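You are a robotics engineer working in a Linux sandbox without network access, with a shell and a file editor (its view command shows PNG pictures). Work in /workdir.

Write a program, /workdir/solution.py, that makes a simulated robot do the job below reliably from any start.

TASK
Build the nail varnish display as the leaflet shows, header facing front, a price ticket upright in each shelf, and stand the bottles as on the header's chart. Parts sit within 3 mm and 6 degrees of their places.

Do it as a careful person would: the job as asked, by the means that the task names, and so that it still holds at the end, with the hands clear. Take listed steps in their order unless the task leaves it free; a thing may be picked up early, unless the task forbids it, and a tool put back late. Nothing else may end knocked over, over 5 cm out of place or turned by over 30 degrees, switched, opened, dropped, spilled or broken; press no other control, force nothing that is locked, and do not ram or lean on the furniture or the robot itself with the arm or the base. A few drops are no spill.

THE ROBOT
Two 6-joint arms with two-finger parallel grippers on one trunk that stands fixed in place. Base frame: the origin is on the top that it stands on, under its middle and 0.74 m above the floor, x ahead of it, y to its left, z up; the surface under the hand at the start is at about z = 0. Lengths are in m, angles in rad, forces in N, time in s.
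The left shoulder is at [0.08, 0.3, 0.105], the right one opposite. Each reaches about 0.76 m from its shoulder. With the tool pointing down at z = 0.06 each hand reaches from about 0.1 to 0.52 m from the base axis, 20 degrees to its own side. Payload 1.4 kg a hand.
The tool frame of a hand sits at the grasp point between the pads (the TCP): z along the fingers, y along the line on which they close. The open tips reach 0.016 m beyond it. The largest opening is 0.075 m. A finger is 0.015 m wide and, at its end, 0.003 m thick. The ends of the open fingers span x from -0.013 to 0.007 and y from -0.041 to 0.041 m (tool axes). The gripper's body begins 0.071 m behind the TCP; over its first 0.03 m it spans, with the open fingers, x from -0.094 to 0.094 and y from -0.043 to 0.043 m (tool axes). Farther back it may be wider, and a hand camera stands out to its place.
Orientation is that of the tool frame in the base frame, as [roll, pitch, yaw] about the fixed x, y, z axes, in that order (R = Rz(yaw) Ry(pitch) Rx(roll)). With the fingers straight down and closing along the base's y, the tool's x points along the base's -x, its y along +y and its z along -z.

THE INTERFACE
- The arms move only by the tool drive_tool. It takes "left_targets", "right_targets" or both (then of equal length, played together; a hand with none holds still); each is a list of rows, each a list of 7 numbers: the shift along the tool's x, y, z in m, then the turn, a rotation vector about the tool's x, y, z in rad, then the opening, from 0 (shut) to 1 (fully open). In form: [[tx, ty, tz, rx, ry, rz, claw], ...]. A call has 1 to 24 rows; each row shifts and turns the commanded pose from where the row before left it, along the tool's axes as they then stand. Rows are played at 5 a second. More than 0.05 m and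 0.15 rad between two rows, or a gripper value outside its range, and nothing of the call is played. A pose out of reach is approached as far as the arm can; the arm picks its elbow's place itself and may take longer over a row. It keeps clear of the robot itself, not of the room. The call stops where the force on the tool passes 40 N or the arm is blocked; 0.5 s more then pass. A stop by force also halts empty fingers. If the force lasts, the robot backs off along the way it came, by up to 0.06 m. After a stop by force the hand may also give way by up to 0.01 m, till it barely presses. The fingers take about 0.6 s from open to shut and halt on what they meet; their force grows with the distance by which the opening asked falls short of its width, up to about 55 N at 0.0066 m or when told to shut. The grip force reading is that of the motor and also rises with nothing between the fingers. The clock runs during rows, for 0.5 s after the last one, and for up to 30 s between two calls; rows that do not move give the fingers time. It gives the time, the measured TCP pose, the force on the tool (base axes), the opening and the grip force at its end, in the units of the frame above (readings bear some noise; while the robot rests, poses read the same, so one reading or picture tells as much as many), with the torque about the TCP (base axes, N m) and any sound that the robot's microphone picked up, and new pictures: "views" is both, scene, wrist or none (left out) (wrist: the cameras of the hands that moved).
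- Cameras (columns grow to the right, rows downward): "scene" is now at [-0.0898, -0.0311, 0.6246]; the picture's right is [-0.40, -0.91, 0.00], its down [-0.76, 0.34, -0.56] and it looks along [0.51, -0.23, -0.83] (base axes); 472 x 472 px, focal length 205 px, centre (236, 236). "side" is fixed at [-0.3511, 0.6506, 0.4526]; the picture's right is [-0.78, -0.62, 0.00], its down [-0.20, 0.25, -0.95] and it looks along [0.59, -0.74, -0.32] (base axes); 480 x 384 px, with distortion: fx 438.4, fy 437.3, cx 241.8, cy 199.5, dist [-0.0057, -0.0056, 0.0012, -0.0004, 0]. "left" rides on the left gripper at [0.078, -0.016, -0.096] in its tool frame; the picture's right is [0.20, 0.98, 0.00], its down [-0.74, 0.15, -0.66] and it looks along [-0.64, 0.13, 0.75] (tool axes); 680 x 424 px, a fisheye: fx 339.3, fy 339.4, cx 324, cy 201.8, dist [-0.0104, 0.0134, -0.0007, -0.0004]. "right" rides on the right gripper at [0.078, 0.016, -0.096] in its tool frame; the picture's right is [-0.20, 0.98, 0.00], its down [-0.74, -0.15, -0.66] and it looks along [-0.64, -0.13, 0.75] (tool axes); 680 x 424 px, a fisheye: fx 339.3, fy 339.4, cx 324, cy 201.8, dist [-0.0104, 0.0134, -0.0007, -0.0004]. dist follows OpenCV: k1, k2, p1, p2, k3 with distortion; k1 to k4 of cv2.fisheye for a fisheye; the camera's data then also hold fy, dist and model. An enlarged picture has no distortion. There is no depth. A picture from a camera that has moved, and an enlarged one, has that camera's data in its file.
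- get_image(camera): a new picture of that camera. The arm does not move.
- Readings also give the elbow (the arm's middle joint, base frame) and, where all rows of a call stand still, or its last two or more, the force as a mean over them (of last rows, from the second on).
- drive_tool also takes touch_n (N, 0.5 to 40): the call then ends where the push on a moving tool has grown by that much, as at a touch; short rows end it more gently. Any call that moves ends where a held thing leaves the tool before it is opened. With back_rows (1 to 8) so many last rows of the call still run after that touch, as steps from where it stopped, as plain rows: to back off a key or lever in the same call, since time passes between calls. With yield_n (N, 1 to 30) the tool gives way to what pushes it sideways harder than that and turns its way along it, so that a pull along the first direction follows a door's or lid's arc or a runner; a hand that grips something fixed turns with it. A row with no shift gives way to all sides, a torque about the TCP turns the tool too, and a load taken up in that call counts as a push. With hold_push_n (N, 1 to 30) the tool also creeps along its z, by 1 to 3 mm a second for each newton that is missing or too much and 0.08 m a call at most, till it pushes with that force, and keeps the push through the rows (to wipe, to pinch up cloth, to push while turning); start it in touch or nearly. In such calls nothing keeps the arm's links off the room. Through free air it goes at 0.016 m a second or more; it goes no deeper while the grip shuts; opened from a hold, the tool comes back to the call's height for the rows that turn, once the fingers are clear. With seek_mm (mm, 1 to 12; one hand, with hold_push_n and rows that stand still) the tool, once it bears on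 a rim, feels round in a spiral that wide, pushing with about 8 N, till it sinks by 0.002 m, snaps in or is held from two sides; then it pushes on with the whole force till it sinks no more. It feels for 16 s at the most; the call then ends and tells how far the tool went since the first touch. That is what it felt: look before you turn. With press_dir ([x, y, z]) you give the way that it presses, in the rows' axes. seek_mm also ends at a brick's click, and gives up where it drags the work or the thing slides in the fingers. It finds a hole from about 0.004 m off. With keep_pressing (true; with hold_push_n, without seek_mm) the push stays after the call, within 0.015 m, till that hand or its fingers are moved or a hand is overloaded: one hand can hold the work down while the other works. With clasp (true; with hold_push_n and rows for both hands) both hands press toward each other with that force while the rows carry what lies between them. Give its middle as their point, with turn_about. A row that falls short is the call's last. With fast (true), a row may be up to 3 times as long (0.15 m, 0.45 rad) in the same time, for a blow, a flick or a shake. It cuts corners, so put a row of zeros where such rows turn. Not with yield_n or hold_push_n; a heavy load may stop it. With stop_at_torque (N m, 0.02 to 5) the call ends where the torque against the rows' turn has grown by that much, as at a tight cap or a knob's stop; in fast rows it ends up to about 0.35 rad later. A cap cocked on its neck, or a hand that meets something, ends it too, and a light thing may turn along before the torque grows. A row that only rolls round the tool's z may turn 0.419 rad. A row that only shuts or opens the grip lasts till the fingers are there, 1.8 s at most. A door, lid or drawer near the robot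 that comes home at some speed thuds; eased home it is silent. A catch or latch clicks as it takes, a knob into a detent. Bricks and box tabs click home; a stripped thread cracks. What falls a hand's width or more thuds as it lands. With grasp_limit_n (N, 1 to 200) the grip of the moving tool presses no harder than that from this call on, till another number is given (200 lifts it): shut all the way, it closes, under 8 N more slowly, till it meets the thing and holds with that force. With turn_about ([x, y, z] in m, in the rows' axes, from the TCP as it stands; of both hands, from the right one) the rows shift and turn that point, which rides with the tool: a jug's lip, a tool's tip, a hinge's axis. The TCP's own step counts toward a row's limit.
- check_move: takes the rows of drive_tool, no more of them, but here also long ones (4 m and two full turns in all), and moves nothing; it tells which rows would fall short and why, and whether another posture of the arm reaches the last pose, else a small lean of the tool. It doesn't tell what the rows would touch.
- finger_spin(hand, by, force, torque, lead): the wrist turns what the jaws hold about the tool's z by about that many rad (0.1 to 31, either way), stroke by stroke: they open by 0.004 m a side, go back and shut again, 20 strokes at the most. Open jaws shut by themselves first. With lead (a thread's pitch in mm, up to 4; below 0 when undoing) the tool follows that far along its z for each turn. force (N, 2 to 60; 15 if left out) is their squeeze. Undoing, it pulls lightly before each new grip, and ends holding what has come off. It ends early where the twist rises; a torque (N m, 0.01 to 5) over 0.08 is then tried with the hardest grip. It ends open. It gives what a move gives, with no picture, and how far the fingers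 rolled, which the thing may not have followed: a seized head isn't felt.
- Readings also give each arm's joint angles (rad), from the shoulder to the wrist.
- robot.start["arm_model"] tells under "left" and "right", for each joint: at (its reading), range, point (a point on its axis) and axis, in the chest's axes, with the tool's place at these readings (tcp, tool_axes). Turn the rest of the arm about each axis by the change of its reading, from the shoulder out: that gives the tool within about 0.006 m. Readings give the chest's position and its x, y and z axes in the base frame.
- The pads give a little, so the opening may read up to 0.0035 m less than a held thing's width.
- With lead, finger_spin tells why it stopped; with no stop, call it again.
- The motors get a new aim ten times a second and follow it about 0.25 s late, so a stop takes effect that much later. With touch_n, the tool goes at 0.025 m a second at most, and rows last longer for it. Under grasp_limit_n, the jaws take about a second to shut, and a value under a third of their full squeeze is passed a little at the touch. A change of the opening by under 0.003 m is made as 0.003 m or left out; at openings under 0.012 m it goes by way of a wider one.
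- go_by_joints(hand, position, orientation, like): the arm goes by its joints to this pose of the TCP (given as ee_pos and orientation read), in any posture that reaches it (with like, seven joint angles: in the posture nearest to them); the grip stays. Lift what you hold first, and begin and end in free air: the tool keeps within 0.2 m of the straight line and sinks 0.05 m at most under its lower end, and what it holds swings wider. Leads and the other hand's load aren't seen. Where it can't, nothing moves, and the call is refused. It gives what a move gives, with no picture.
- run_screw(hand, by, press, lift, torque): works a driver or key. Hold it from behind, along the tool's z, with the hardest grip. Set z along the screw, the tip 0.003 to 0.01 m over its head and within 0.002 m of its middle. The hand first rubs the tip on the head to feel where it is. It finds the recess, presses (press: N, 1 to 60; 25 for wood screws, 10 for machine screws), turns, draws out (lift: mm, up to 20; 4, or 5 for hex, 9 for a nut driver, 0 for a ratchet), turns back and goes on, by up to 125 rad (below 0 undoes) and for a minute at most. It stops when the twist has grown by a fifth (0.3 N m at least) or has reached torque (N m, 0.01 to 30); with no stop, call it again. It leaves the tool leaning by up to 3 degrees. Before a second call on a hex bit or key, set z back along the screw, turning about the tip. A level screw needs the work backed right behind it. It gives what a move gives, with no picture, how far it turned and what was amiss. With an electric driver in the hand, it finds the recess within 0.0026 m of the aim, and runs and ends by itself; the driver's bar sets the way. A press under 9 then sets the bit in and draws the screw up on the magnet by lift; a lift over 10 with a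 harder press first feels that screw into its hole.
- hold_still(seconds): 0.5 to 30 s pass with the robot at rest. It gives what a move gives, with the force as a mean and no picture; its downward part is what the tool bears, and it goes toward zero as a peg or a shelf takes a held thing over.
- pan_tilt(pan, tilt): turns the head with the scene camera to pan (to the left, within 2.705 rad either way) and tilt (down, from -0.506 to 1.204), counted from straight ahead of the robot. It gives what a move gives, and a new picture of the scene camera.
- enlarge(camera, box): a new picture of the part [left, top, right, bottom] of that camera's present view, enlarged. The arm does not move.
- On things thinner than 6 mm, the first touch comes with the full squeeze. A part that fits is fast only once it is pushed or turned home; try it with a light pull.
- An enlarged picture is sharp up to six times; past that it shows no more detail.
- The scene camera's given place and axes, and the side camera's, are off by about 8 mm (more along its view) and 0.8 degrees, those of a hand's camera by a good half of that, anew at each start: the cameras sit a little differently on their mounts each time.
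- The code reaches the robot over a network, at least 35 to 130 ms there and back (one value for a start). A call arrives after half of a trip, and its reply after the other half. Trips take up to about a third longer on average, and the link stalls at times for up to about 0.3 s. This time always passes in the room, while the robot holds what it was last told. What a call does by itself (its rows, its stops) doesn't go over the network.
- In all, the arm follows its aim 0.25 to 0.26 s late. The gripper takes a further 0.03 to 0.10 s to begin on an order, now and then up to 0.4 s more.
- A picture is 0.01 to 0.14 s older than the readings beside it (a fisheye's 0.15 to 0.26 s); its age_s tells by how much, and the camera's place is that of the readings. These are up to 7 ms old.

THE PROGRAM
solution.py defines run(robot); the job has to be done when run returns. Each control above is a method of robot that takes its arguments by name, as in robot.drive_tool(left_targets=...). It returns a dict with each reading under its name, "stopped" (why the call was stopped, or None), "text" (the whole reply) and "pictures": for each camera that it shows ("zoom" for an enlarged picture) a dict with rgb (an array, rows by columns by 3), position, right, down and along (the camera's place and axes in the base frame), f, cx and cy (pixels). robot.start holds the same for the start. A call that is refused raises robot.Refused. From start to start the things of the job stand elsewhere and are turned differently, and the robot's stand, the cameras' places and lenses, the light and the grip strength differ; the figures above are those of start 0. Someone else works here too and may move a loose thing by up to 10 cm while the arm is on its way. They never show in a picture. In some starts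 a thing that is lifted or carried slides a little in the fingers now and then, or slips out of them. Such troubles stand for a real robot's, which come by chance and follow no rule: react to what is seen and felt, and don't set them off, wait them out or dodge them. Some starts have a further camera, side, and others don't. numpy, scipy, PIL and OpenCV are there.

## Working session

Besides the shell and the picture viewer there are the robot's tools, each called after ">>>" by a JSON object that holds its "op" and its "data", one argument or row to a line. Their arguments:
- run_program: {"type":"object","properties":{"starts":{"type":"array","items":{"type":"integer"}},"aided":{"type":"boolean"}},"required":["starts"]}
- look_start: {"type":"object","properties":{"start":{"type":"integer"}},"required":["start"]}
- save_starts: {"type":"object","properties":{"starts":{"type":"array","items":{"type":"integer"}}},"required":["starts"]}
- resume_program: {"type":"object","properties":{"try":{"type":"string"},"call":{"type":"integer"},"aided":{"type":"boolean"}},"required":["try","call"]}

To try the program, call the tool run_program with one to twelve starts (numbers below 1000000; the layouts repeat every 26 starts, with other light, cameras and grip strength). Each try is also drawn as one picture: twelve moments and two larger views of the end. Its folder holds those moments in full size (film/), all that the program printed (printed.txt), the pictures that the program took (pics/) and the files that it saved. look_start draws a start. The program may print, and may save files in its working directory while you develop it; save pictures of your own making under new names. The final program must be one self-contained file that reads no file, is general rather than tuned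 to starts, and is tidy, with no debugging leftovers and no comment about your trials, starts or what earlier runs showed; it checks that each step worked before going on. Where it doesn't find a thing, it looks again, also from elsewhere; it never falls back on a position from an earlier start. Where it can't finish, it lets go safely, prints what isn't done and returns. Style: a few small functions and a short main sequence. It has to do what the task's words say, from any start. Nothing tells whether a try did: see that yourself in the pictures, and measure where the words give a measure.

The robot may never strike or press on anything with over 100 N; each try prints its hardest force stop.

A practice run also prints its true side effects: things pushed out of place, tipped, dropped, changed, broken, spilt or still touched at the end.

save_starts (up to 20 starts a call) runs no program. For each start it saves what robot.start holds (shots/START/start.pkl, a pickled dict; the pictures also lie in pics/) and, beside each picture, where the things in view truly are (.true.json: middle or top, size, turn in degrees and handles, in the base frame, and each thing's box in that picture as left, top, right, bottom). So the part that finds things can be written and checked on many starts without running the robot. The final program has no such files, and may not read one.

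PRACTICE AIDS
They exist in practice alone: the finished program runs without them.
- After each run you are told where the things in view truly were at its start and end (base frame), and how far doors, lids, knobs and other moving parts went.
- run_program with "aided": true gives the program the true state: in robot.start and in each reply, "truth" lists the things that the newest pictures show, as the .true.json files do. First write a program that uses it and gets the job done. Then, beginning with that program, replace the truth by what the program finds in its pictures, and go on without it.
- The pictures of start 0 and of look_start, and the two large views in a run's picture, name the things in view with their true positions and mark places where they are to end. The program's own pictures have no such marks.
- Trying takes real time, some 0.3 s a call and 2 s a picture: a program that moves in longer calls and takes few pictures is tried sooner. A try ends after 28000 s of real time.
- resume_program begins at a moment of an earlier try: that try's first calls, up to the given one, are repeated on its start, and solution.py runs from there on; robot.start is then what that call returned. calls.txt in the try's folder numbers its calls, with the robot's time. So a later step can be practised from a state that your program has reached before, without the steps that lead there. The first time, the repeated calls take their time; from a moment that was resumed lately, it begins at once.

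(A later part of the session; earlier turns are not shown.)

```bash
cd /workdir && cat src/1_geometry.py src/2_*.py
```

```text
"""Builds the nail varnish display: sides, shelves, header, tickets, then the bottles.

Parts are found by fitting their known outlines to enlarged pictures. The display's base
also serves as the target on which arms and cameras are calibrated. Poses are 4x4 matrices
in the robot's base frame; the parts' drawings are in mm.
"""
import itertools

import cv2
import numpy as np
from scipy import ndimage
from scipy.linalg import block_diag
from scipy.optimize import least_squares, linear_sum_assignment
from scipy.spatial.transform import Rotation

MM, DEG = 1e-3, np.pi / 180
X, Y, Z = np.eye(3)
NO_BOXES = np.zeros((0, 15))
RANDOM = np.random.default_rng(0)


class Trouble(Exception):
    """A step did not work out; it may be tried again."""


# ---------------------------------------------------------------- geometry

def unit(v):
    return v / (np.linalg.norm(v, axis=-1, keepdims=True) + 1e-12)


def frame(place=(0, 0, 0), turn=(0, 0, 0)):
    """The pose, or poses, at a place with a rotation vector."""
    place, turn = np.broadcast_arrays(np.asarray(place, float), np.asarray(turn, float))
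    pose = np.zeros(place.shape[:-1] + (4, 4))
    pose[..., :3, :3] = Rotation.from_rotvec(turn.reshape(-1, 3).copy()).as_matrix().reshape(place.shape + (3,))
    pose[..., :3, 3], pose[..., 3, 3] = place, 1
    return pose


def twist(x):
    return frame(x[..., :3], x[..., 3:])


def inv(pose):
    return np.linalg.inv(pose)


def offset(a, b):
    """Shift and turn from pose a to pose b, in a's axes."""
    step = inv(a) @ b
    return np.r_[step[:3, 3], Rotation.from_matrix(step[:3, :3]).as_rotvec()]


def apply(pose, points):
    return np.asarray(points) @ np.swapaxes(pose[..., :3, :3], -1, -2) + (pose[..., None, :3, 3] if pose.ndim > 2 else pose[:3, 3])


def restated(covariance, pose):
    """A covariance of small shifts and turns, carried from a pose's own axes to those that the pose is given in."""
    axes = pose[:3, :3]
    carry = np.block([[axes, np.cross(pose[:3, 3], axes.T).T], [0 * axes, axes]])
    return carry @ covariance @ carry.T


def yaw_of(pose):
    return np.arctan2(pose[1, 0], pose[0, 0])


def distance(a, b):
    return np.linalg.norm(a[..., :3, 3] - b[..., :3, 3], axis=-1)


def raised(pose, height):
    return frame(Z * height) @ pose


def backed(tool, way):
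    return tool @ frame(-Z * way)


def grid(*axes):
    """All combinations of the given values, one to a row."""
    return np.stack(np.meshgrid(*axes, indexing='ij'), -1).reshape(-1, len(axes)).astype(float)


def span(reach, step):
    return np.arange(-int(reach / step), int(reach / step) + 1) * step


def pointing(places, heading, tilt, lean=0):
    """Tool poses: fingers down, tipped by tilt toward the heading and by lean sideways."""
    heading, tilt, lean = (np.asarray(a, float)[..., None] for a in (heading, tilt, lean))
    return frame(places, Z * heading) @ frame(turn=X * lean) @ frame(turn=Y * (np.pi - tilt))


def boxes_of(spans):
    """Boxes (rows of centre, half size and axes) from x0, x1, y0, y1, z0, z1 in mm."""
    spans = np.reshape(spans, (-1, 3, 2)) * MM
    return np.c_[spans.mean(2), abs(spans[..., 1] - spans[..., 0]) / 2, np.tile(np.eye(3).ravel(), (len(spans), 1))]


def placed(boxes, pose):
    return np.c_[apply(pose, boxes[:, :3]), boxes[:, 3:6], (pose[:3, :3] @ boxes[:, 6:].reshape(-1, 3, 3)).reshape(-1, 9)]


def in_box_axes(points, boxes):
    """Points (..., 3) as seen from each box: (..., boxes, 3)."""
    axes = boxes[:, 6:].reshape(-1, 3, 3)
    local = points @ np.hstack(axes) - np.einsum('ki,kij->kj', boxes[:, :3], axes).ravel()
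    return local.reshape(points.shape[:-1] + (len(boxes), 3))


def box_distance(points, boxes):
    """Distance from each point to the nearest box."""
    if not len(boxes):
        return np.ones(points.shape[:-1])
    outside = np.maximum(abs(in_box_axes(points, boxes)) - boxes[:, 3:6], 0)
    return np.sqrt(np.einsum('...i,...i', outside, outside).min(-1))


def behind_boxes(eye, points, boxes, grow):
    if not len(boxes) or not len(points):
        return np.zeros(len(points), bool)
    start, half = in_box_axes(eye, boxes), boxes[:, 3:6] + grow
    ray = in_box_axes(points, boxes) - start + 1e-12
    a, b = (-half - start) / ray, (half - start) / ray
    enter, leave = np.minimum(a, b).max(-1), np.maximum(a, b).min(-1)
    return ((enter < leave) & (enter < 1) & (leave > 0)).any(1)


def behind_balls(eye, points, balls, grow):
    """Balls are rows of centre and radius; those round the eye itself hide nothing."""
    balls = balls[np.linalg.norm(balls[:, :3] - eye, axis=1) > balls[:, 3] + 10 * MM]
    ray, centre = points - eye, balls[:, :3] - eye
    along, length = ray @ centre.T, (ray ** 2).sum(1)[:, None]
    share = np.clip(along / length, 0, 1)
    return ((centre ** 2).sum(1) - 2 * share * along + share ** 2 * length < (balls[:, 3] + grow) ** 2).any(1)


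# ---------------------------------------------------------------- the parts

class Shape:
    """A part's drawing: edges to look for, boxes that it fills, points that show its colour."""

    def __init__(self, tint=None, tinted=(), holder=()):
        self.tint, self.tinted, self.holder = tint, np.array(tinted) * MM, boxes_of(holder)
        self.edges, self.boxes, self.balls = np.zeros((0, 13)), NO_BOXES, np.zeros((0, 4))

    def edge(self, a, b, face, other_face, rounding=0):
        a, b = np.array(a, float), np.array(b, float)
        count = max(1, int(np.linalg.norm(b - a) / 2))
        rest = np.r_[unit(b - a), face, other_face, rounding * MM]
        self.edges = np.vstack([self.edges] + [np.r_[(a + (b - a) * (k + .5) / count) * MM, rest] for k in range(count)])

    def mark(self, points, face):
            self.edge(a, b, face, face)

    def prism(self, outline, axis, low, high, rounding=0):
        """An anticlockwise outline drawn out along an axis; a third number thins that corner."""
        def corner(point, level):
            return np.insert(np.array(point[:2], float), axis, np.sign(level) * point[2] / 2 if point[2:] else level)

        def outward(a, b):
            return unit(np.insert([b[1] - a[1], a[0] - b[0]], axis, 0.))

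        for before, a, b in zip(outline[-1:] + outline, outline, outline[1:] + outline[:1]):
            for level, face in ((high, np.eye(3)[axis]), (low, -np.eye(3)[axis])):
                self.edge(corner(a, level), corner(b, level), face, outward(a, b), rounding)
            if (a[0] - before[0]) * (b[1] - a[1]) > (a[1] - before[1]) * (b[0] - a[0]):
                self.edge(corner(a, low), corner(a, high), outward(before, a), outward(a, b), rounding)

    def fill(self, *spans):
        box = boxes_of(spans)[0]
        radius = box[3:6].min()
        counts = np.ceil(2 * (box[3:6] - radius) / max(radius, 14 * MM)).astype(int) + 1
        centres = box[:3] + grid(*(np.linspace(-h, h, n) for h, n in zip(box[3:6] - radius, counts)))
        self.boxes = np.vstack([self.boxes, box])
        self.balls = np.vstack([self.balls, np.c_[centres, np.full(len(centres), radius)]])

    def block(self, x0, x1, y0, y1, z0, z1, rounding=0):
        self.fill(x0, x1, y0, y1, z0, z1)
        self.prism([(x0, y0), (x1, y0), (x1, y1), (x0, y1)], 2, z0, z1, rounding)


def rectangle(x, y, half_x, half_y, z):
    return [(x + i * half_x, y + j * half_y, z) for i, j in ((-1, -1), (1, -1), (1, 1), (-1, 1), (-1, -1))]


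def arc(x, y, z, radius, start=0, end=360, pieces=24):
    return [(x + radius * np.cos(a), y + radius * np.sin(a), z) for a in np.linspace(start, end, pieces + 1) * DEG]


def base_shape():
    shape = Shape('pink', grid((-40, -20, 0, 20, 40), (-77,), (6,)))
    shape.block(-94.9, 94.9, -86.9, 86.9, 0, 6, 1.3)
    for x in (-70, 70):
        for wall, cap in ((-7.2, -83.7), (3, 79.7)):
            shape.block(x + wall, x + wall + 4.2, -79.7, 79.7, 6, 24.1, 1.3)
            shape.block(x - 7.2, x + 7.2, cap, cap + 4, 6, 24.8, 1.3)
    shape.mark(rectangle(0, -77.05, 50, 9.05, 6.45), Z)
    return shape


def side_shape():
    shape = Shape('purple', [(0, y, z) for y, top in ((-74, 22), (-50, 31), (-28, 48), (-4, 59), (18, 76), (42, 87), (75, 108))
                             for z in np.linspace(21, top, top // 25 + 1)], (-28, 28, -64, 64, -6, 18))
    outline = [(-79, 2.5), (-76.5, 0), (76.5, 0), (79, 2.5), (79, 112), (73.1, 112), (71.5, 110.4), (71.5, 92),
               (67.5, 92), (67.5, 110.4), (65.9, 112), (60, 112)]
    for back, front, tab, z in ((60, 13, 42, 80), (13, -33, -4, 52), (-33, -79, -50, 24)):
        outline += [(back, z), (tab + 7, z), (tab + 7, z + 6.2), (tab + 4.5, z + 11.2, 2), (tab - 4.5, z + 11.2, 2),
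                    (tab - 7, z + 6.2), (tab - 7, z), (front, z)]
        shape.fill(-2.5, 2.5, front, back, 0, z)
        shape.fill(-2, 2, tab - 6, tab + 6, z, z + 11)
    shape.fill(-2.5, 2.5, 60, 79, 0, 92)
    for y in (60, 71.5):
        shape.fill(-2.5, 2.5, y, y + 7.5, 92, 112)
    shape.prism(outline, 0, -2.5, 2.5)
    return shape


def shelf_shape():
    shape = Shape('white', grid((-80, -58, -20, 20, 58, 80), (-8, 16), (16,)))
    shape.block(-86, 86, -21.5, 21.5, 0, 16)
    shape.mark(rectangle(0, -15.5, 25.9, 1.7, 16), Z)
    for x in (-70, 70):
        shape.mark(rectangle(x, 6, 3.2, 7.7, 16), Z)
    for x in (-40, 0, 40):
        shape.mark(arc(x, 6, 14.8, 12.65, pieces=36), Z)
    return shape


def header_shape():
    shape = Shape('pink', [(x, 0, z) for x in (-75, -35, 5, 40, 75) for z in (40, 65)] + [(-75, 0, 125), (5, 0, 128)],
                  (-53, 53, -18, 18, -6, 20))
    outline = [(-86, 0)]
    for x in (-70, 70):
        outline += [(x - 5.8, 0), (x - 3.3, 2.5), (x - 3.3, 8), (x + 3.3, 8), (x + 3.3, 2.5), (x + 5.8, 0)]
    shape.prism(outline + [(86, 0), (86, 129.6), (80.6, 135), (-80.6, 135), (-86, 129.6)], 1, -1.5, 1.5)
    shape.fill(-86, 86, -1.5, 1.5, 0, 135)
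    for outline in [rectangle(48, 102.15, 30, 26.15, 0)] + [arc(x, z, 0, 7.2, pieces=16) for x, _, z in CHART / MM]:
        shape.mark([(x, -1.6, z) for x, z, _ in outline], -Y)
    return shape


def ticket_shape():
    shape = Shape('yellow', grid((-20, 0, 20), (0,), (17, 30)), (-17, 17, -25, 25, -6, 12))
    shape.prism([(-25, 2.4), (-22.6, 0), (22.6, 0), (25, 2.4), (25, 33.5), (-25, 33.5)], 1, -1, 1)
    shape.fill(-25, 25, -1, 1, 0, 33.5)
    return shape


def bottle_shape():
    """Drawn as it looks from its -y side; it is turned to face each camera."""
    shape = Shape('any', [(0, 0, 50)])
    lines = [arc(0, 0, 65.5, 7.14, 0, 180, 12), arc(0, 0, 66, 5.87), arc(0, 0, 37.6, 7.27, 195, 345, 10),
             arc(0, 0, 2.2, 11.8, 180, 360, 14), arc(0, 0, 30.9, 12, 0, 40, 4), arc(0, 0, 30.9, 12, 140, 180, 4)]
    for way in (-1, 1):
        lines += [[(way * 7.27, 0, 39), (way * 7.14, 0, 65)], [(way * 12, 0, 3), (way * 12, 0, 30)]]
    for line in lines:
        shape.mark(line, (0, -.6, .8))
    shape.fill(-11, 11, -11, 11, 0, 37)
    shape.fill(-7, 7, -7, 7, 37, 66)
    return shape


# The chart's dots on the header, and the seats on the base in the leaflet's order: bottles from the back row on.
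CHART = np.array([(x, -1.6, z) for z in (118.2, 102, 85.8) for x in (30, 48, 66)]) * MM
SHELVES = [(0, -56, 30), (0, -10, 58), (0, 36, 86)]
SEATS = {'side': [(-70, 0, 6), (70, 0, 6)], 'shelf': SHELVES, 'header': [(0, 69.5, 90)],
         'ticket': [(0, y - 15.5, z + 6) for _, y, z in SHELVES[::-1]],
         'bottle': [(x, y + 6, z + 6) for _, y, z in SHELVES[::-1] for x in (-40, 0, 40)]}
SEATS = {kind: frame(np.array(places) * MM) for kind, places in SEATS.items()}
SHAPES = {'base': base_shape(), 'side': side_shape(), 'shelf': shelf_shape(), 'header': header_shape(),
          'ticket': ticket_shape(), 'bottle': bottle_shape()}
COUNTS = {'base': 1, **{kind: len(seats) for kind, seats in SEATS.items()}}
STEPS = [(kind, number) for kind in SEATS for number in range(COUNTS[kind])]
VARNISH = np.vstack([grid((-3, 3), (-3, 3), [66]), grid((-5, 0, 5), [-11.5], (12, 20, 27))]) * MM  # where a bottle shows its colour


def rest_height(kind):
    return 6 * MM if len(SHAPES[kind].holder) else 0
```

```bash
cd /workdir && cat src/3_vision.py src/4_arm.py
```

```text
# ---------------------------------------------------------------- vision

TINTS = {'pink': (305, 358, .15, .75), 'purple': (250, 305, .2, 1), 'yellow': (44, 70, .5, 1), 'white': (0, 360, 0, .3),
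         'any': (0, 360, 0, 1)}


class View:
    """A pinhole picture with its camera's pose, and the balls of the robot that may hide things in it."""

    def __init__(self, image, pose, lens, balls):
        self.image = cv2.GaussianBlur(image.astype(np.float32), (0, 0), .7)
        self.pose, self.focal, self.centre, self.balls = pose, lens[0, 0], lens[:2, 2], balls
        self.size, self.maps = np.array(image.shape[1::-1]), {}

    @property
    def eye(self):
        return self.pose[:3, 3]

    def pixels(self, points):
        local = (points - self.eye) @ self.pose[:3, :3]
        return self.focal * local[..., :2] / np.maximum(local[..., 2:], 1e-4) + self.centre

    def shows(self, points):
        pixels = self.pixels(points)
        return ((pixels > 3) & (pixels < self.size - 4)).all(-1)

    def sees(self, points, boxes):
        seen = self.shows(points)
        seen[seen] = ~behind_boxes(self.eye, points[seen], boxes, .7 * MM) & ~behind_balls(self.eye, points[seen], self.balls, 1.5 * MM)
        return seen

    def colours(self, pixels):
        spots = pixels.reshape(len(pixels), -1, 2).astype(np.float32)
        found = cv2.remap(self.image, spots, None, cv2.INTER_LINEAR, borderMode=cv2.BORDER_REPLICATE)
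        return found.reshape(pixels.shape[:-1] + (3,))

    def look_up(self, table, pixels, shrink=1, layer=0):
        x, y = (np.clip((pixels[..., k] + .5) / shrink, 0, table.shape[2 - k] - 1).astype(int) for k in (0, 1))
        return table[layer, y, x]

    def tinted(self, tint, points):
        """Whether the picture has this tint at, or right beside, the points."""
        if tint not in self.maps:
            hue, saturation, value = cv2.split(cv2.cvtColor(self.image, cv2.COLOR_RGB2HSV))
            low, high, pale, deep = TINTS[tint]
            mask = (hue >= low) & (hue <= high) & (saturation >= pale) & (saturation <= deep) & (value > 25)
            self.maps[tint] = np.pad(ndimage.maximum_filter(mask, 5)[1:-1, 1:-1], 1)[None]
        return self.look_up(self.maps[tint], self.pixels(points))

    def edginess(self, shrink):
        """For eight directions, how strong an edge runs that way at each pixel of the shrunken picture."""
        if shrink not in self.maps:
            small = cv2.resize(self.image, None, fx=1 / shrink, fy=1 / shrink, interpolation=cv2.INTER_AREA)
            dx, dy = cv2.Sobel(small, -1, 1, 0) / 8, cv2.Sobel(small, -1, 0, 1) / 8
            xx, xy, yy = (dx * dx).sum(-1), (dx * dy).sum(-1), (dy * dy).sum(-1)
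            strength, layers = np.sqrt(xx + yy), []
            for sin, cos in ((np.sin(a), np.cos(a)) for a in np.arange(8) * np.pi / 8):
                share = (xx * sin ** 2 - 2 * xy * sin * cos + yy * cos ** 2) / (xx + yy + 1e-6)
                layers.append(np.pad(cv2.GaussianBlur(share ** 3 * strength / (strength + 8), (0, 0), 1)[1:-1, 1:-1], 1))
            self.maps[shrink] = np.array(layers, np.float32)
        return self.maps[shrink]


def facing(view, kind, poses):
    """Bottles are turned about their axis to face the camera; other parts stay as they are."""
    if kind != 'bottle':
        return poses
    eye = inv(poses) @ np.r_[view.eye, 1]
    return poses @ frame(turn=Z * np.arctan2(eye[..., :1], -eye[..., 1:2]))


def seen_edges(view, shape, pose, boxes):
    """Points and directions, in the part's axes, of the edges in view, and their share of those that face the camera."""
    points, along, face, other_face, rounding = np.split(shape.edges, [3, 6, 9, 12], 1)
    eye = apply(inv(pose), view.eye)
    sight = unit(eye - points)
    a, b = (face * sight).sum(1), (other_face * sight).sum(1)
    outward = unit(np.cross(along, sight))
    outward *= np.sign((outward * (face + other_face)).sum(1))[:, None]
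    points = points + rounding * (np.where((a * b < 0)[:, None], outward, unit(face + other_face)) - face - other_face)
    turned_to = (np.maximum(a, b) > .05) & ((a == b) | ~behind_boxes(eye, points, shape.boxes, -.4 * MM))
    seen = np.flatnonzero(turned_to)[view.sees(apply(pose, points[turned_to]), boxes)]
    return points[seen], along[seen], len(seen) / max(1, turned_to.sum())


def edge_scores(view, points, along, poses, step, faces=None):
    """How well edges lie on the picture's edges at each pose, with a tolerance of about half a step."""
    depth = max((poses[:, :3, 3].mean(0) - view.eye) @ view.pose[:3, 2], distance(poses, view.pose).mean() / 2)
    shrink = int(np.clip(round(.6 * step * view.focal / depth), 1, 8))
    scores = []
    for some in np.array_split(poses, len(poses) // 2000 + 1):
        pixels = view.pixels(apply(some, points))
        run = view.pixels(apply(some, points + along * MM)) - pixels
        layer = np.round(np.arctan2(run[..., 1], run[..., 0]) * 8 / np.pi).astype(int) % 8
        found = view.look_up(view.edginess(shrink), pixels, shrink, layer)
        if faces is not None:
            sight = (inv(some) @ np.r_[view.eye, 1])[:, None, :3] - points
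            found = found * (np.maximum((sight * faces[:, :3]).sum(-1), (sight * faces[:, 3:]).sum(-1)) > 0)
        scores.append(found.mean(1))
    return np.concatenate(scores)


def edge_offsets(view, pixels, normals, reach):
    """Places and weights of the picture's edges along each normal."""
    steps = np.arange(-reach - 2, reach + 3)
    sideways = np.array([-1.5, 0, 1.5])[:, None] * (normals[:, ::-1] * [-1, 1])[:, None, None]
    patch = view.colours(pixels[:, None, None] + steps[:, None, None] * normals[:, None, None] + sideways)
    slope = np.linalg.norm((patch[:, 2:] - patch[:, :-2]).mean(2), axis=-1) / 2
    askew = np.linalg.norm(patch[:, 2:-2, 2] - patch[:, 2:-2, 0], axis=-1) / 3
    a, b, c = slope[:, :-2], slope[:, 1:-1], slope[:, 2:]
    peak = (b > a) & (b >= c) & (b > 1)
    weights = peak * b / (b + 2.5) * b ** 2 / (b ** 2 + 6 * askew ** 2 + 1e-6)
    return steps[2:-2] + peak * .5 * (a - c) / np.minimum(a - 2 * b + c, -1e-6), weights


class Fit:
    """A part's pose pulled from a start onto the picture's edges, and toward a guess that has the given covariance."""

    def __init__(self, view, kind, start, guess, covariance, boxes):
        self.pose, self.quality, self.seen, shape = start, 0, 0, SHAPES[kind]
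        points, along, share = seen_edges(view, shape, start, boxes)
        if len(points) < 12:
            return
        prior, rows = 4 * np.linalg.inv(covariance), np.arange(len(points))
        for width in (3, 2, 1.5, 1, 1):
            world = apply(self.pose, points)
            pixels = view.pixels(world)
            normals = unit(view.pixels(apply(self.pose, points + along * 1e-4)) - pixels)[:, ::-1] * [1, -1]
            places, weights = edge_offsets(view, pixels, normals, int(2.5 * width) + 2)
            local = (world - view.eye) @ view.pose[:3, :3]
            pull = view.focal / local[:, 2:] * np.c_[normals, -(normals * local[:, :2]).sum(1) / local[:, 2]]
            pull = pull @ view.pose[:3, :3].T @ self.pose[:3, :3]
            jacobian, drift, step = np.c_[pull, np.cross(points, pull)], offset(guess, self.pose), np.zeros(6)
            for _ in range(4):
                match = weights * np.exp(-.5 * ((places - (jacobian @ step)[:, None]) / width) ** 2)
                best = match.argmax(1)
                weighted = jacobian.T * match[rows, best] / width ** 2
                step = np.linalg.solve(weighted @ jacobian + prior, weighted @ places[rows, best] - prior @ drift)
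            self.pose = self.pose @ twist(step)
        spots = apply(self.pose, shape.tinted)
        tinted = view.tinted(shape.tint, spots[view.sees(spots, boxes)])
        self.quality = match[rows, best].mean() * min(1, (tinted.sum() + 2) / (.85 * len(tinted) + 2))
        self.seen = share
        self.covariance = 4 * np.linalg.inv(weighted @ jacobian + prior)


def best_apart(poses, scores, count, apart):
    """The best poses, none of which lies like a better one."""
    marks = np.c_[poses[:, :3, 3], poses[:, :3, 0] * 40 * MM]
    scores, chosen = scores.copy(), []
    while len(chosen) < count and scores.max() > 0:
        chosen.append(scores.argmax())
        scores[np.linalg.norm(marks - marks[chosen[-1]], axis=1) < apart] = 0
    return poses[chosen]


def track(view, kind, guess, covariance, boxes):
    """The best fit among poses that are drawn ever more closely round the guess."""
    turned_back = inv(facing(view, kind, guess)) @ guess
    guess, covariance = guess @ inv(turned_back), restated(covariance, turned_back)
    points, along, _ = seen_edges(view, SHAPES[kind], guess, boxes)
    starts = [guess]
    if len(points) >= 12:
        thin, root = len(points) // 120 + 1, np.linalg.cholesky(covariance)
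        step = np.sqrt(np.trace(covariance[:3, :3]) + np.trace(covariance[3:, 3:]) * (points ** 2).sum(1).mean()) / 4
        draws = np.zeros((30, 6))
        for scale in .4 ** np.arange(1 + max(0, np.log(step / MM) / np.log(2.5))):
            draws = np.repeat(draws, int(30 + 120 * scale * min(1, step / (8 * MM))), 0)
            draws += scale * RANDOM.normal(size=draws.shape) @ root.T
            scores = edge_scores(view, points[::thin], along[::thin], guess @ twist(draws), step * scale)
            draws = draws[np.argsort(-scores)[:30]]
        starts += list(best_apart(guess @ twist(draws), np.arange(30., 0, -1), 4, MM))
    fits = [Fit(view, kind, start, guess, covariance, boxes) for start in starts]
    drifts = [offset(guess, fit.pose) for fit in fits]
    best = fits[np.argmax([fit.quality - .004 * drift @ np.linalg.solve(covariance, drift) for fit, drift in zip(fits, drifts)])]
    best.pose = best.pose @ turned_back
    return best


def spread(shifts, turns):
    """A covariance from deviations in mm and degrees."""
    return np.diag(np.r_[np.multiply(shifts, MM), np.multiply(turns, DEG)] ** 2)


def resting_spread(kind):
    leans = {'side': (1, 2), 'header': (2, 1), 'ticket': (4, 1)}.get(kind, (.7, .7))
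    return spread((4, 4, 2), (*leans, .01 if kind == 'bottle' else 2))


def detect(view, kind, boxes, places):
    """Fits, best first, of parts of one kind that rest at any of the places, turned any way."""
    shape, poses = SHAPES[kind], []
    places = places + Z * rest_height(kind)
    places = places[box_distance(places, boxes) > 8 * MM]
    for yaw in [0] if kind == 'bottle' else np.arange(0, 360, 4) * DEG:
        turned = apply(frame(turn=Z * yaw), shape.tinted)
        left = places[view.tinted(shape.tint, places + turned[0])]
        left = left[view.tinted(shape.tint, left[:, None] + turned).mean(1) > .8]
        poses.append(frame(left, Z * yaw))
    poses = np.concatenate(poses)
    for count, keep in ((25, 3000), (200, 1000)):
        if not len(poses):
            return []
        poses = facing(view, kind, poses)
        edges = shape.edges[::len(shape.edges) // count + 1]
        scores = edge_scores(view, edges[:, :3], edges[:, 3:6], poses, 3 * MM * (2 if count < 50 else 1), edges[:, 6:12])
        best = np.argsort(-scores)[:keep]
        poses, scores = poses[best], scores[best]
    fits = []
    for pose in best_apart(poses, scores, 6 + 3 * COUNTS[kind], 9 * MM):
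        hidden_by = np.vstack([boxes, placed(shape.holder, pose)])
        fits.append(track(view, kind, pose, resting_spread(kind) / 4, hidden_by))
    return sorted(fits, key=lambda fit: -fit.quality)


# ---------------------------------------------------------------- the arms

UPPER_ARM, FOREARM, WRIST, ELBOW_KINK = .264, .2522, .074, .2403
WRIST_TO_TCP = np.array([.044, 0, .1663])
JOINT_RANGE = np.array([(-2.5, 2.5), (-1.536, 2.059), (ELBOW_KINK + .1, 3.054), (-1.536, 1.536), (-1.536, 1.536), (-2.059, 2.059)])
PARKED = np.array([0, -27, 70, 15, 0, 0]) * DEG
FRICTION = np.array([.25, -.7, .9, -.65, .7, .55]) * DEG  # dead band of each joint, signed to shake against each other
STIFFNESS = np.array([8, 8, 8, 2, 1, 1])  # of the joints, relative to each other
WIDEST, LENS = 75 * MM, np.array([.078, 0, -.096])


def link_poses(joints):
    """Upper arm, forearm, wrist and tool, from a point on the turning axis at shoulder height."""
    q = np.moveaxis(np.asarray(joints), -1, 0)[..., None]
    upper = frame(turn=Z * q[0]) @ frame(X * .02, Y * q[1])
    fore = upper @ frame(Z * UPPER_ARM, Y * (q[2] - ELBOW_KINK))
    wrist = fore @ frame(Z * FOREARM, Y * (q[3] + ELBOW_KINK))
    return upper, fore, wrist, wrist @ frame(Z * WRIST, -X * q[4]) @ frame(turn=Z * q[5]) @ frame(WRIST_TO_TCP)


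def joints_for(tool):
    """The inverse of link_poses; a pose out of reach gives a straight elbow."""
    axes = tool[..., :3, :3]
    x, y, z = np.moveaxis(tool[..., :3, 3] - axes @ WRIST_TO_TCP, -1, 0)
    swing = np.arctan2(y, x)
    cos, sin = np.cos(swing)[..., None], np.sin(swing)[..., None]
    out, side, up = cos * axes[..., 0, :] + sin * axes[..., 1, :], cos * axes[..., 1, :] - sin * axes[..., 0, :], axes[..., 2, :]
    pitch = np.arctan2(out[..., 2], up[..., 2]) % (2 * np.pi)
    across = np.cos(pitch)[..., None] * out - np.sin(pitch)[..., None] * up
    r, h = np.hypot(x, y) - .02 - WRIST * np.sin(pitch), z - WRIST * np.cos(pitch)
    bend = np.arccos(np.clip((r * r + h * h - UPPER_ARM ** 2 - FOREARM ** 2) / (2 * UPPER_ARM * FOREARM), -1, 1))
    shoulder = np.arctan2(r, h) - np.arctan2(FOREARM * np.sin(bend), UPPER_ARM + FOREARM * np.cos(bend))
    return np.stack([swing, shoulder, bend + ELBOW_KINK, pitch - shoulder - bend - ELBOW_KINK,
                     np.arcsin(np.clip(side[..., 2], -1, 1)), np.arctan2(-across[..., 1], across[..., 0])], -1)


def row_of_balls(a, b, radius):
    count = int(np.linalg.norm(np.subtract(b, a)) / max(1.4 * radius, 4)) + 2
    return np.c_[np.linspace(a, b, count), np.full(count, radius)] * MM


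def hand_balls(side):
    """The gripper's body, its motor and the camera on its stalk."""
    body = [row_of_balls((x, -29, -76), (x, 29, -76), 15) for x in (-82, -60, -44, -26, -7)]
    return np.vstack(body + [row_of_balls((-44, 0, -110), (-44, 0, -175), 31), row_of_balls((-85, -8, -102), (-85, 8, -102), 16),
                             row_of_balls((-15, 0, -125), (70, side * 15, -114), 8), np.array([89, side * 18, -110, 19]) * MM])


FINGER_ROWS = ((14.5, -4, 1.5), (9, -9, 2), (2, -16, 2.5), (-6, -23, 3.2), (-15, -31, 4.8), (-26, -40, 7), (-38, -52, 10), (-52, -75, 13))
FINGER_BALLS = np.vstack([row_of_balls((7 - r, way * r, z), (back, way * r, z), r) for z, back, r in FINGER_ROWS for way in (-1, 1)])
ARM_BALLS = (row_of_balls((0, 0, -60), (0, 0, 0), 50), row_of_balls((0, 0, 50), (0, 0, 264), 40),
             row_of_balls((-45, 0, 30), (0, 0, 252), 42), row_of_balls((-55, 0, 74), (55, 0, 74), 33))
STAND_BALLS, INNER_BALLS = len(ARM_BALLS[0]) + 1, sum(map(len, ARM_BALLS))


class Arm:
    """One arm. Its joints and tool pose are the true ones, as far as the calibration knows them.

    The errors are six numbers each for its stand, its camera's mount, its joints, and the joints' passing play.
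    """

    def __init__(self, robot, name, errors):
        self.robot, self.name, self.errors, self.hand = robot, name, errors, hand_balls(1 if name == 'right' else -1)
        points = np.array(robot.start['arm_model'][name]['point'])
        self.shoulder = frame(np.r_[points[0, :2], points[1, 2]] + robot.start['chest position'])
        self.opening, self.load, self.hold, self.bias, self.calibrated = WIDEST, None, None, np.zeros(6), False
        self.read(robot.start)
        self.aim = self.reading

    def read(self, reply):
        self.reading = frame(reply[self.name + '_ee_pos'], Rotation.from_euler('xyz', reply[self.name + '_orientation']).as_rotvec())
        self.gap, self.force = reply[self.name + '_finger_gap'], np.array(reply[self.name + '_force'])
        if self.load:
            self.load.pose = self.tool @ self.hold

    @property
    def stand(self):
        return self.shoulder @ twist(self.errors[:6])

    @property
    def misreading(self):
        return self.errors[12:18] + self.errors[18:]

    @property
    def joints(self):
        return joints_for(inv(self.shoulder) @ self.reading) + self.misreading

    @property
    def aimed(self):
        return joints_for(inv(self.shoulder) @ self.aim) + self.misreading - self.bias

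    @property
    def tool(self):
        return self.tool_at(self.joints)

    def tool_at(self, joints):
        return self.stand @ link_poses(joints)[3]

    def solve(self, tools):
        return joints_for(inv(self.stand) @ tools)

    def leeway(self, joints):
        """How far, in rad, the joints are from their stops, from a straight elbow and from a wrist over the shoulder."""
        read = joints - self.misreading
        slopes = np.sin(np.cumsum(read[..., 1:4], -1) - [0, ELBOW_KINK, 0])
        straight = (np.minimum(joints, read)[..., 2] - ELBOW_KINK - .15) / 2
        room = np.minimum(read - JOINT_RANGE[:, 0], JOINT_RANGE[:, 1] - read).min(-1)
        return np.minimum(np.minimum(room, straight), 4 * slopes @ [UPPER_ARM, FOREARM, WRIST])

    def balls(self, joints, gap, laden=False):
        """Centres and radii of balls that cover the stand, the arm, the hand, the load if asked, and the fingers."""
        links = [self.stand @ pose for pose in link_poses(joints)]
        tool = links[-1]
        parts = [*zip([np.broadcast_to(self.stand, tool.shape)] + links, ARM_BALLS + (self.hand,)), (tool, FINGER_BALLS)]
        if laden and self.load:
            parts.insert(-1, (tool @ self.hold, SHAPES[self.load.kind].balls))
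        centres = [apply(pose, balls[:, :3]) for pose, balls in parts]
        centres[-1] += np.sign(FINGER_BALLS[:, 1:2]) * (np.asarray(gap)[..., None] / 2 * tool[..., :3, 1])[..., None, :]
        return np.concatenate(centres, -2), np.concatenate([balls[:, 3] for _, balls in parts])

    def true_camera(self, given):
        """The true pose of a hand camera's picture, from the pose that came with it."""
        lens = frame(apply(inv(self.reading), given[:3, 3]))
        return self.tool @ lens @ twist(self.errors[6:12]) @ inv(lens) @ inv(self.reading) @ given

    def play(self, path, **options):
        """Sends a row for each set of joints, or several where the step is long."""
        rows, opening = [], float(np.clip(self.opening / WIDEST, 0, 1))
        for aim in self.shoulder @ link_poses(np.clip(np.array(path) + self.bias - self.misreading, *JOINT_RANGE.T))[3]:
            step = offset(self.aim, aim)
            for left in range(int(max(np.linalg.norm(step[:3]) / .048, np.linalg.norm(step[3:]) / .145)) + 1, 0, -1):
                step = offset(self.aim, aim) / left
                rows.append([*map(float, step), opening])
                self.aim = self.aim @ twist(step)
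        for first in range(0, len(rows), 24):
            reply = self.robot.drive_tool(**{self.name + '_targets': rows[first:first + 24]}, **options)
            self.read(reply)
            if reply['stopped']:
                self.aim = self.reading
                raise Trouble(f'{self.name} arm: {reply["stopped"]}')

    def glide(self, path, shake=1.):
        """Follows a path. A shake on every joint takes the friction out of them; it fades at the end."""
        sizes = np.broadcast_to(shake, len(path))
        sizes = np.r_[sizes[0] / 2, sizes[1:], sizes[-1] * np.array([.85, .7, .55, .4] if sizes[-1] else []), 0, 0]
        path = np.array([*path] + [path[-1]] * (len(sizes) - len(path)))
        self.play(path + (2.7 * sizes * (-1) ** np.arange(len(path)))[:, None] * FRICTION)

    def line(self, step, *poses):
        """Joints along the straight ways from where the tool is through these poses."""
        tools = []
        for start, end in zip((self.tool, *poses), poses):
            move = offset(start, end)
            count = int(np.hypot(np.linalg.norm(move[:3]), .2 * np.linalg.norm(move[3:])) / step) + 1
            tools += list(start @ twist(np.linspace(0, 1, count + 1)[1:, None] * move))
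        return self.solve(np.array(tools))

    def give(self):
        """How the joints yield to a push on the load from below, for each metre that the load is raised by it."""
        heights = (self.tool_at(self.joints + 1e-4 * np.eye(7, 6)) @ self.hold)[:, 2, 3]
        slopes = (heights[:6] - heights[6]) / 1e-4
        return slopes / STIFFNESS / (slopes ** 2 / STIFFNESS).sum()

    def settle(self, goal, tolerance=MM):
        """Glides to a tool pose nearby, in free air, and learns the bias that brings the joints exactly there."""
        for gain in (.8, .5, .35):
            self.glide(self.line(4.5 * MM, *[goal] * 4))
            miss = offset(self.tool, goal)
            miss = np.linalg.norm(miss[:3]) + .05 * np.linalg.norm(miss[3:])
            limit = (6 if self.load and self.load.kind == 'base' else 1.5) * DEG
            self.bias = np.clip(self.bias + gain * min(1, miss / (2 * MM)) * (self.solve(goal) - self.joints), -limit, limit)
            if miss < tolerance:
                break

    def holds(self, width):
        return self.gap > max(width / 4, width - 5 * MM)

    def grip(self, opening, force=200):
        self.opening = opening
        self.play([self.aimed] * (3 if force > 55 else 7), grasp_limit_n=force)
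```

```bash
cd /workdir && cat src/5_world.py
```

```text
# ---------------------------------------------------------------- what the robot knows

TABLE = (0, .75, -.95, .65)  # the stretch of x and y that is surveyed
MAST = boxes_of([(-45, 45, -45, 45, 0, 30), (-200, 25, -35, 35, 0, 700)])
ROBOT_FOOT = boxes_of([(0, 60, -430, 430, 0, 30), (0, 100, 175, 425, 0, 5), (0, 100, -425, -175, 0, 5)])
GOOD_FIT, LOST_FIT = .45, .3


class Thing:
    """A part, with the holder that it came in and, once it is built in, the number of its seat."""

    def __init__(self, kind, pose, eye):
        self.kind, self.pose, self.seat, self.colours, self.weights = kind, pose, None, [], []
        self.racked, self.surveyed, self.first_seen_from, self.sure, self.vagueness = True, None, eye, False, np.inf

    @property
    def boxes(self):
        return placed(SHAPES[self.kind].boxes, self.pose)

    @property
    def holder(self):
        return placed(SHAPES[self.kind].holder, self.levelled) if self.racked else NO_BOXES

    @property
    def levelled(self):
        return frame([*self.pose[:2, 3], rest_height(self.kind)], Z * yaw_of(self.pose))

    def sighted(self, view, pose):
        """Takes a pose that is news, or seen from nearer and steeper. A find is sure once it is seen from a second side."""
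        sight = view.eye - pose[:3, 3]
        self.sure |= unit(sight) @ unit(self.first_seen_from - pose[:3, 3]) < np.cos(15 * DEG)
        vagueness = max(.3, sight @ sight / max(sight[2], MM))
        if vagueness < 1.2 * self.vagueness or distance(pose, self.pose) > 8 * MM * vagueness / .5 or self.seat is not None:
            self.pose, self.vagueness = pose, vagueness

    def note_colours(self, view, boxes):
        """Notes a bottle's colour, or those of the header's chart, apart from how brightly they are lit."""
        if self.kind in ('bottle', 'header'):
            points = apply(facing(view, self.kind, self.pose), VARNISH if self.kind == 'bottle' else CHART)
            seen, rgb = view.sees(points, boxes), view.colours(view.pixels(points))
            shades = rgb / (rgb.max(1, keepdims=True) + 30)
            if self.kind == 'bottle' and seen.mean() > .6:
                self.colours.append(np.median(shades[seen], 0))
            elif self.kind == 'header' and seen.all() and unit(points[4] - view.eye) @ self.pose[:3, 1] > .3:
                self.colours.append(shades)
            self.weights += [distance(self.pose, view.pose) ** -2] * (len(self.colours) - len(self.weights))


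def boxes_of_all(things):
    return np.vstack([NO_BOXES] + [thing.boxes for thing in things])


def camera_pose(picture):
    axes = np.c_[picture['right'], picture['down'], picture['along']]
    return frame(picture['position'], Rotation.from_matrix(axes).as_rotvec())


def lens_matrix(picture):
    return np.array([[picture['f'], 0, picture['cx'] - .5], [0, picture['f'], picture['cy'] - .5], [0, 0, 1]])


def table_mosaic(robot, balls):
    """Enlarged pieces of the scene camera's picture, joined into a view straight down with 1 mm to a pixel."""
    whole = robot.get_image(camera='scene')['pictures']['scene']
    eye, side = np.array(whole['position']), whole['rgb'].shape[1] // 4
    pose, lens = frame(eye, np.pi * unit(X - Y)), dict(f=eye[2] / MM, cx=(TABLE[3] - eye[1]) / MM, cy=800 - eye[0] / MM)
    wide = View(whole['rgb'], camera_pose(whole), lens_matrix(whole), balls)
    table = grid(np.arange(.05, TABLE[1], .02), np.arange(*TABLE[2:], .02), [0])
    corners = np.unique(wide.pixels(table[wide.shows(table)]) // side, axis=0).astype(int) * side
    pieces = [robot.enlarge(camera='scene', box=[x, y, x + side, y + side])['pictures']['zoom'] for x, y in corners.tolist()]
    mosaic = None
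    for piece in [whole] + pieces:
        warp = lens_matrix(piece) @ camera_pose(piece)[:3, :3].T @ pose[:3, :3] @ inv(lens_matrix(lens))
        image = np.dstack([piece['rgb'], np.ones(piece['rgb'].shape[:2])]).astype(np.float32)
        image = cv2.warpPerspective(image, warp, (1600, 900), flags=cv2.INTER_LINEAR | cv2.WARP_INVERSE_MAP)
        image, covered = image[..., :3], image[..., 3] > .999
        if mosaic is None:
            mosaic = image
        elif covered.any():
            mosaic[covered] = image[covered] * mosaic[covered].mean() / image[covered].mean()
    return View(mosaic, pose, lens_matrix(lens), balls)


class Room:
    """Everything that is no part of the job, as tall as it could be from how it covers the bare table in the mosaic."""
    CELL, CORNER = 10 * MM, np.array([-.3, TABLE[2], 0])

    def __init__(self, view):
        self.view, self.fields = view, {}
        self.floor = grid(np.arange(*TABLE[:2], 5 * MM), np.arange(*TABLE[2:], 5 * MM), [0]).reshape(150, -1, 3)
        hue, saturation, value = cv2.split(cv2.cvtColor(view.colours(view.pixels(self.floor)), cv2.COLOR_RGB2HSV))
        tints = np.dstack([np.cos(hue * DEG), np.sin(hue * DEG)]) * saturation[..., None]
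        middle = (self.floor[..., 0] < .5) & (abs(self.floor[..., 1]) < .4)
        usual = np.median(tints[middle], 0)
        bare = np.linalg.norm(tints - usual, axis=-1) < .35 * np.linalg.norm(usual)
        self.bare = ndimage.median_filter(bare & (value > .35 * np.median(value[middle])), 3)
        self.armed = behind_balls(view.eye, self.floor.reshape(-1, 3), view.balls, 25 * MM).reshape(bare.shape)

    def places(self, reach, boxes):
        """Points of the table, 3 mm apart, that are within reach of where it is bare or hidden by the boxes."""
        near = ndimage.distance_transform_edt(~self.free_floor(boxes)) * 5 * MM <= reach
        points = grid(np.arange(.02, TABLE[1], 3 * MM), np.arange(*TABLE[2:], 3 * MM), [0])
        return points[self.on_floor(near, points)]

    def hiding_places(self, boxes):
        """Points of the table where the mosaic shows something else, and where nothing known stands."""
        points = self.places(.03, boxes)[::23]
        return points[~self.on_floor(self.bare, points) & (box_distance(points, boxes) > 15 * MM)]

    def free_floor(self, boxes):
        hidden = self.armed | behind_boxes(self.view.eye, self.floor.reshape(-1, 3), boxes, 14 * MM).reshape(self.bare.shape)
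        return self.bare[tuple(ndimage.distance_transform_edt(hidden, return_distances=False, return_indices=True))]

    def on_floor(self, mask, points):
        cells = np.round((points[..., :2] - self.floor[0, 0, :2]) / (5 * MM)).astype(int) + 1
        return np.pad(mask, 1)[np.clip(cells[..., 0], 1, len(mask) + 1), np.clip(cells[..., 1], 0, mask.shape[1] + 1)]

    def rebuild(self, boxes, arms):
        """For each arm, a field of distances to the room, the mast and the other arm where that is parked."""
        cells = self.CORNER + self.CELL * grid(range(115), range(160), range(60)).reshape(115, 160, 60, 3)
        eye, ahead = self.view.eye, np.clip(cells, [.04, -1, 0], [1, 1, .5])
        covered = ~self.on_floor(self.free_floor(boxes), eye + (ahead - eye) * eye[2] / (eye[2] - ahead[..., 2:]))
        filled = np.logical_and.accumulate(covered, 2)
        filled[..., 15:] = ndimage.grey_opening(filled[..., 15:], (4, 4, 1))  # what is thin is not taken to be tall
        for level in range(60):  # the leaflets at the back lean away
            filled[80:, :, level] &= np.roll(filled[..., level], round(level * np.tan(20 * DEG)), 0)[80:]
        filled |= box_distance(cells, MAST) == 0
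        for arm, other in (arms, arms[::-1]):
            taken = filled.copy()
            for centre, radius in zip(*other.balls(PARKED, WIDEST)):
                i, j, k = (slice(max(0, n - 6), n + 7) for n in np.round((centre - self.CORNER) / self.CELL).astype(int))
                taken[i, j, k] |= np.linalg.norm(cells[i, j, k] - centre, axis=-1) < radius + self.CELL
            self.fields[arm.name] = (ndimage.distance_transform_edt(~taken) - .5).astype(np.float32) * self.CELL

    def clearance(self, arm, points):
        cells = np.moveaxis((points - self.CORNER) / self.CELL, -1, 0)
        return ndimage.map_coordinates(self.fields[arm.name], cells, order=1, mode='nearest')


class World:
    """The things, the room and the arms, with a Kalman filter over the arms' errors and the place of the display's base."""

    def __init__(self, robot):
        self.robot, self.things, self.holders, self.room, self.site = robot, [], ROBOT_FOOT[1:], None, None
        self.errors, self.covariance, self.scene_error, self.setbacks = np.zeros(54), np.zeros((54, 54)), np.eye(4), 0
        self.arms = [Arm(robot, name, self.errors[24 * k:24 * k + 24]) for k, name in enumerate(('left', 'right'))]
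        own = block_diag(spread((7,) * 3, (.5,) * 3), spread((4,) * 3, (1,) * 3), np.eye(6) * (2.2 * DEG) ** 2)
        self.covariance[:42, :42] = block_diag(own, np.zeros((6, 6)), own)
        stands = np.r_[0:6, 24:30]
        shared = np.vstack([np.block([[np.eye(3), -np.cross(arm.shoulder[:3, 3], np.eye(3)).T], [np.zeros((3, 3)), np.eye(3)]])
                            for arm in self.arms])
        self.covariance[np.ix_(stands, stands)] += shared @ spread((10, 10, 3), (1.4, 1.4, 1)) @ shared.T

    def of(self, kind):
        return [thing for thing in self.things if thing.kind == kind]

    def loose(self, kind):
        return [thing for thing in self.of(kind) if thing.seat is None]

    def seated(self, kind, number):
        return next((thing for thing in self.of(kind) if thing.seat == number), None)

    def seat(self, kind, number):
        return self.base.pose @ SEATS[kind][number]

    def holding(self, thing):
        return any(arm.load is thing for arm in self.arms)

    def movable(self, *without):
        """The things that can be put aside."""
        return [thing for thing in self.loose('bottle') + self.loose('shelf') if thing not in without]

    def missing(self):
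        return [kind for kind, count in COUNTS.items() if len(self.of(kind)) < count]

    @property
    def ready_arms(self):
        return [arm for arm in self.arms if arm.calibrated]

    @property
    def base(self):
        return self.of('base')[0]

    def boxes(self, *without):
        return np.vstack([self.holders, *(thing.holder for thing in self.things),
                          boxes_of_all(thing for thing in self.things if thing not in without)])

    def robot_balls(self):
        return np.vstack([np.column_stack(arm.balls(arm.joints, arm.gap)) for arm in self.arms])

    def survey(self):
        """Finds the things and the room with the scene camera, while the arms are parked."""
        view = table_mosaic(self.robot, self.robot_balls())
        view.pose = view.pose @ self.scene_error
        self.room = Room(view)
        if self.of('base'):
            self.find_display(view)
        fits = self.observe(view, [thing for thing in self.things if thing.kind != 'base' and not self.holding(thing)])
        self.discover(view)
        for thing in self.things:
            thing.surveyed = thing.pose if thing not in fits else fits[thing].pose if fits[thing].quality > GOOD_FIT else None
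        self.map_room()

    def find_display(self, view):
        """Follows the base, with all that is built on it, if it has been shifted."""
        boxes = self.boxes(self.base, *(thing for thing in self.things if thing.seat is not None))
        near, *far = (track(view, 'base', self.base.pose, spread((size, size, 2), (.3, .3, size / 3)), boxes) for size in (4, 20, 50, 50))
        far = max(far, key=lambda fit: fit.quality)
        if far.quality > max(near.quality + .1, LOST_FIT):
            self.shift_display(far.pose)

    def shift_display(self, pose):
        self.move_base(frame([*pose[:2, 3], 0], Z * yaw_of(pose)))
        self.forget(48, spread((8, 8, 0), (0, 0, 3)))

    def align_scene(self):
        """Corrects the scene camera's pose so that it agrees with the hands' cameras on where the things are."""
        def misses(error):
            view.pose = given @ twist(error)
            return np.r_[(view.pixels(points) - pixels).ravel() / 4, error / np.repeat([10 * MM, DEG], 3)]

        view, given = self.room.view, self.room.view.pose
        pairs = [[apply(pose, SHAPES[thing.kind].balls[[0, -1], :3]) for pose in (thing.pose, thing.surveyed)]
                 for thing in self.things if thing.surveyed is not None]
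        points, pixels = np.vstack([pair[0] for pair in pairs]), view.pixels(np.vstack([pair[1] for pair in pairs]))
        error = twist(least_squares(misses, np.zeros(6), loss='soft_l1').x)
        view.pose, self.scene_error = given @ error, self.scene_error @ error
        self.room = Room(view)

    def map_room(self):
        self.room.rebuild(np.vstack([self.boxes(), ROBOT_FOOT[:1]]), self.arms)

    def look(self, arm, things=None):
        """Takes a picture with a hand's camera and learns from it, of these things or of all; gives the view and the fits."""
        picture = self.robot.enlarge(camera=arm.name, box=[112, 0, 536, 424])['pictures']['zoom']
        given = camera_pose(picture)
        self.forget(24 * self.arms.index(arm) + 18, np.eye(6) * (.12 * DEG) ** 2)
        view = View(picture['rgb'], arm.true_camera(given), lens_matrix(picture), self.robot_balls())
        fits = {}
        if self.of('base') and arm.load is not self.base:
            fits[self.base] = self.calibrate(arm, given, view)
            view.pose, view.balls = arm.true_camera(given), self.robot_balls()
        if arm.load:
            fits[arm.load] = self.follow_load(arm, view)
        if arm.calibrated:
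            fits.update(self.observe(view, [thing for thing in (self.things if things is None else things) if thing not in fits]))
            if things is None:
                self.discover(view)
        return view, fits

    def follow_load(self, arm, view):
        """Finds how the load lies in the fingers, where it may have slid."""
        guess, boxes = arm.tool @ arm.hold, self.boxes(arm.load)
        for slide in (spread((3, 1, 3), (1, 3, 1)), spread((7, 1.5, 7), (2, 12, 2))):
            fit = track(view, arm.load.kind, guess, restated(slide, inv(arm.hold)), boxes)
            if fit.quality > GOOD_FIT:
                arm.load.pose, arm.hold = fit.pose, inv(arm.tool) @ fit.pose
                break
        return fit

    def forget(self, first, covariance):
        """Starts six of the filter's numbers afresh."""
        part = slice(first, first + 6)
        self.errors[part] = self.covariance[part] = self.covariance[:, part] = 0
        self.covariance[part, part] = covariance

    def calibrate(self, arm, given, view):
        """Corrects the arm's errors and the base's place from where the base appears in the view."""
        def miss(errors):
            self.errors[:] = errors
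            return offset(self.base.pose @ twist(errors[48:]), arm.true_camera(given) @ seen)

        seen, errors = inv(view.pose) @ self.base.pose, self.errors.copy()
        slopes = np.array([miss(errors + step) for step in 1e-5 * np.eye(len(errors))]).T / 1e-5
        self.errors[:] = errors
        self.covariance[48:, 48:] += spread((.2, .2, 0), (0, 0, .1))
        expected = slopes @ self.covariance @ slopes.T
        fit = track(view, 'base', self.base.pose, expected + spread((3, 3, 1), (.3, .3, 1)), self.boxes(self.base))
        if fit.quality < GOOD_FIT or fit.seen < .1:
            return fit
        seen, self.base.sure = inv(view.pose) @ fit.pose, True
        if miss(errors) @ np.linalg.solve(expected + fit.covariance, miss(errors)) > 30:
            self.covariance[48:, 48:] += spread((5, 5, 0), (0, 0, 2))
        gain = self.covariance @ slopes.T @ inv(slopes @ self.covariance @ slopes.T + fit.covariance)
        for _ in range(3):
            now = self.errors.copy()
            self.errors[:] = errors - gain @ (miss(now) - slopes @ (now - errors))
        self.covariance -= gain @ slopes @ self.covariance
        self.covariance = (self.covariance + self.covariance.T) / 2
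        self.move_base(self.base.pose @ twist(self.errors[48:]))
        self.errors[48:] = 0
        return fit

    def move_base(self, pose):
        change = pose @ inv(self.base.pose)
        for thing in self.things:
            if thing.kind == 'base' or thing.seat is not None:
                thing.pose = change @ thing.pose

    def observe(self, view, things):
        """Fits those of the things that should be in view; a loose one that is plainly not there is forgotten."""
        fits = {}
        for thing in things:
            if thing.seat is None:
                perched = abs(thing.pose[2, 3] - rest_height(thing.kind)) > 12 * MM
                guess, covariance = thing.pose if perched else thing.levelled, resting_spread(thing.kind)
            else:
                guess, covariance = self.seat(thing.kind, thing.seat), spread((2, 2, 2), (1.2, 1.2, 1))
            fit = fits[thing] = track(view, thing.kind, guess, covariance, self.boxes(thing))
            if fit.quality > GOOD_FIT and fit.seen > (.15 if thing.sure else .5):
                thing.sighted(view, fit.pose)
                thing.note_colours(view, self.boxes(thing))
            elif fit.quality < LOST_FIT and fit.seen > .5 and thing.seat is None:
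                self.remove(thing)
        return fits

    def discover(self, view):
        """Searches the view for the things that are not yet known."""
        for kind in sorted(self.missing(), key=('base', 'header', 'side', 'ticket', 'bottle', 'shelf').index):
            places = self.room.places({'base': .1, 'bottle': .02}.get(kind, .04), self.boxes())
            for fit in detect(view, kind, self.boxes(), places[view.shows(places)]):
                thing = Thing(kind, fit.pose, view.eye)
                apart = box_distance(apply(fit.pose, SHAPES[kind].balls[:, :3]), boxes_of_all(self.things)) > SHAPES[kind].balls[:, 3]
                if fit.quality > GOOD_FIT and fit.seen > .5 and apart.all() and kind in self.missing():
                    thing.sighted(view, thing.levelled)
                    thing.note_colours(view, self.boxes())
                    self.things.append(thing)

    def remove(self, thing):
        self.things = [other for other in self.things if other is not thing]

    def bottle_seats(self):
        """Matches the loose bottles' colours to the chart's dots for the seats that are still empty."""
        bottles, seats = self.loose('bottle'), [n for n in range(COUNTS['bottle']) if not self.seated('bottle', n)]
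        chart, *colours = (np.average(thing.colours, 0, thing.weights) for thing in self.of('header') + bottles)
        rows, columns = linear_sum_assignment(((chart[seats, None] - colours) ** 2).sum(-1))
        return {seats[row]: bottles[column] for row, column in zip(rows, columns)}
```

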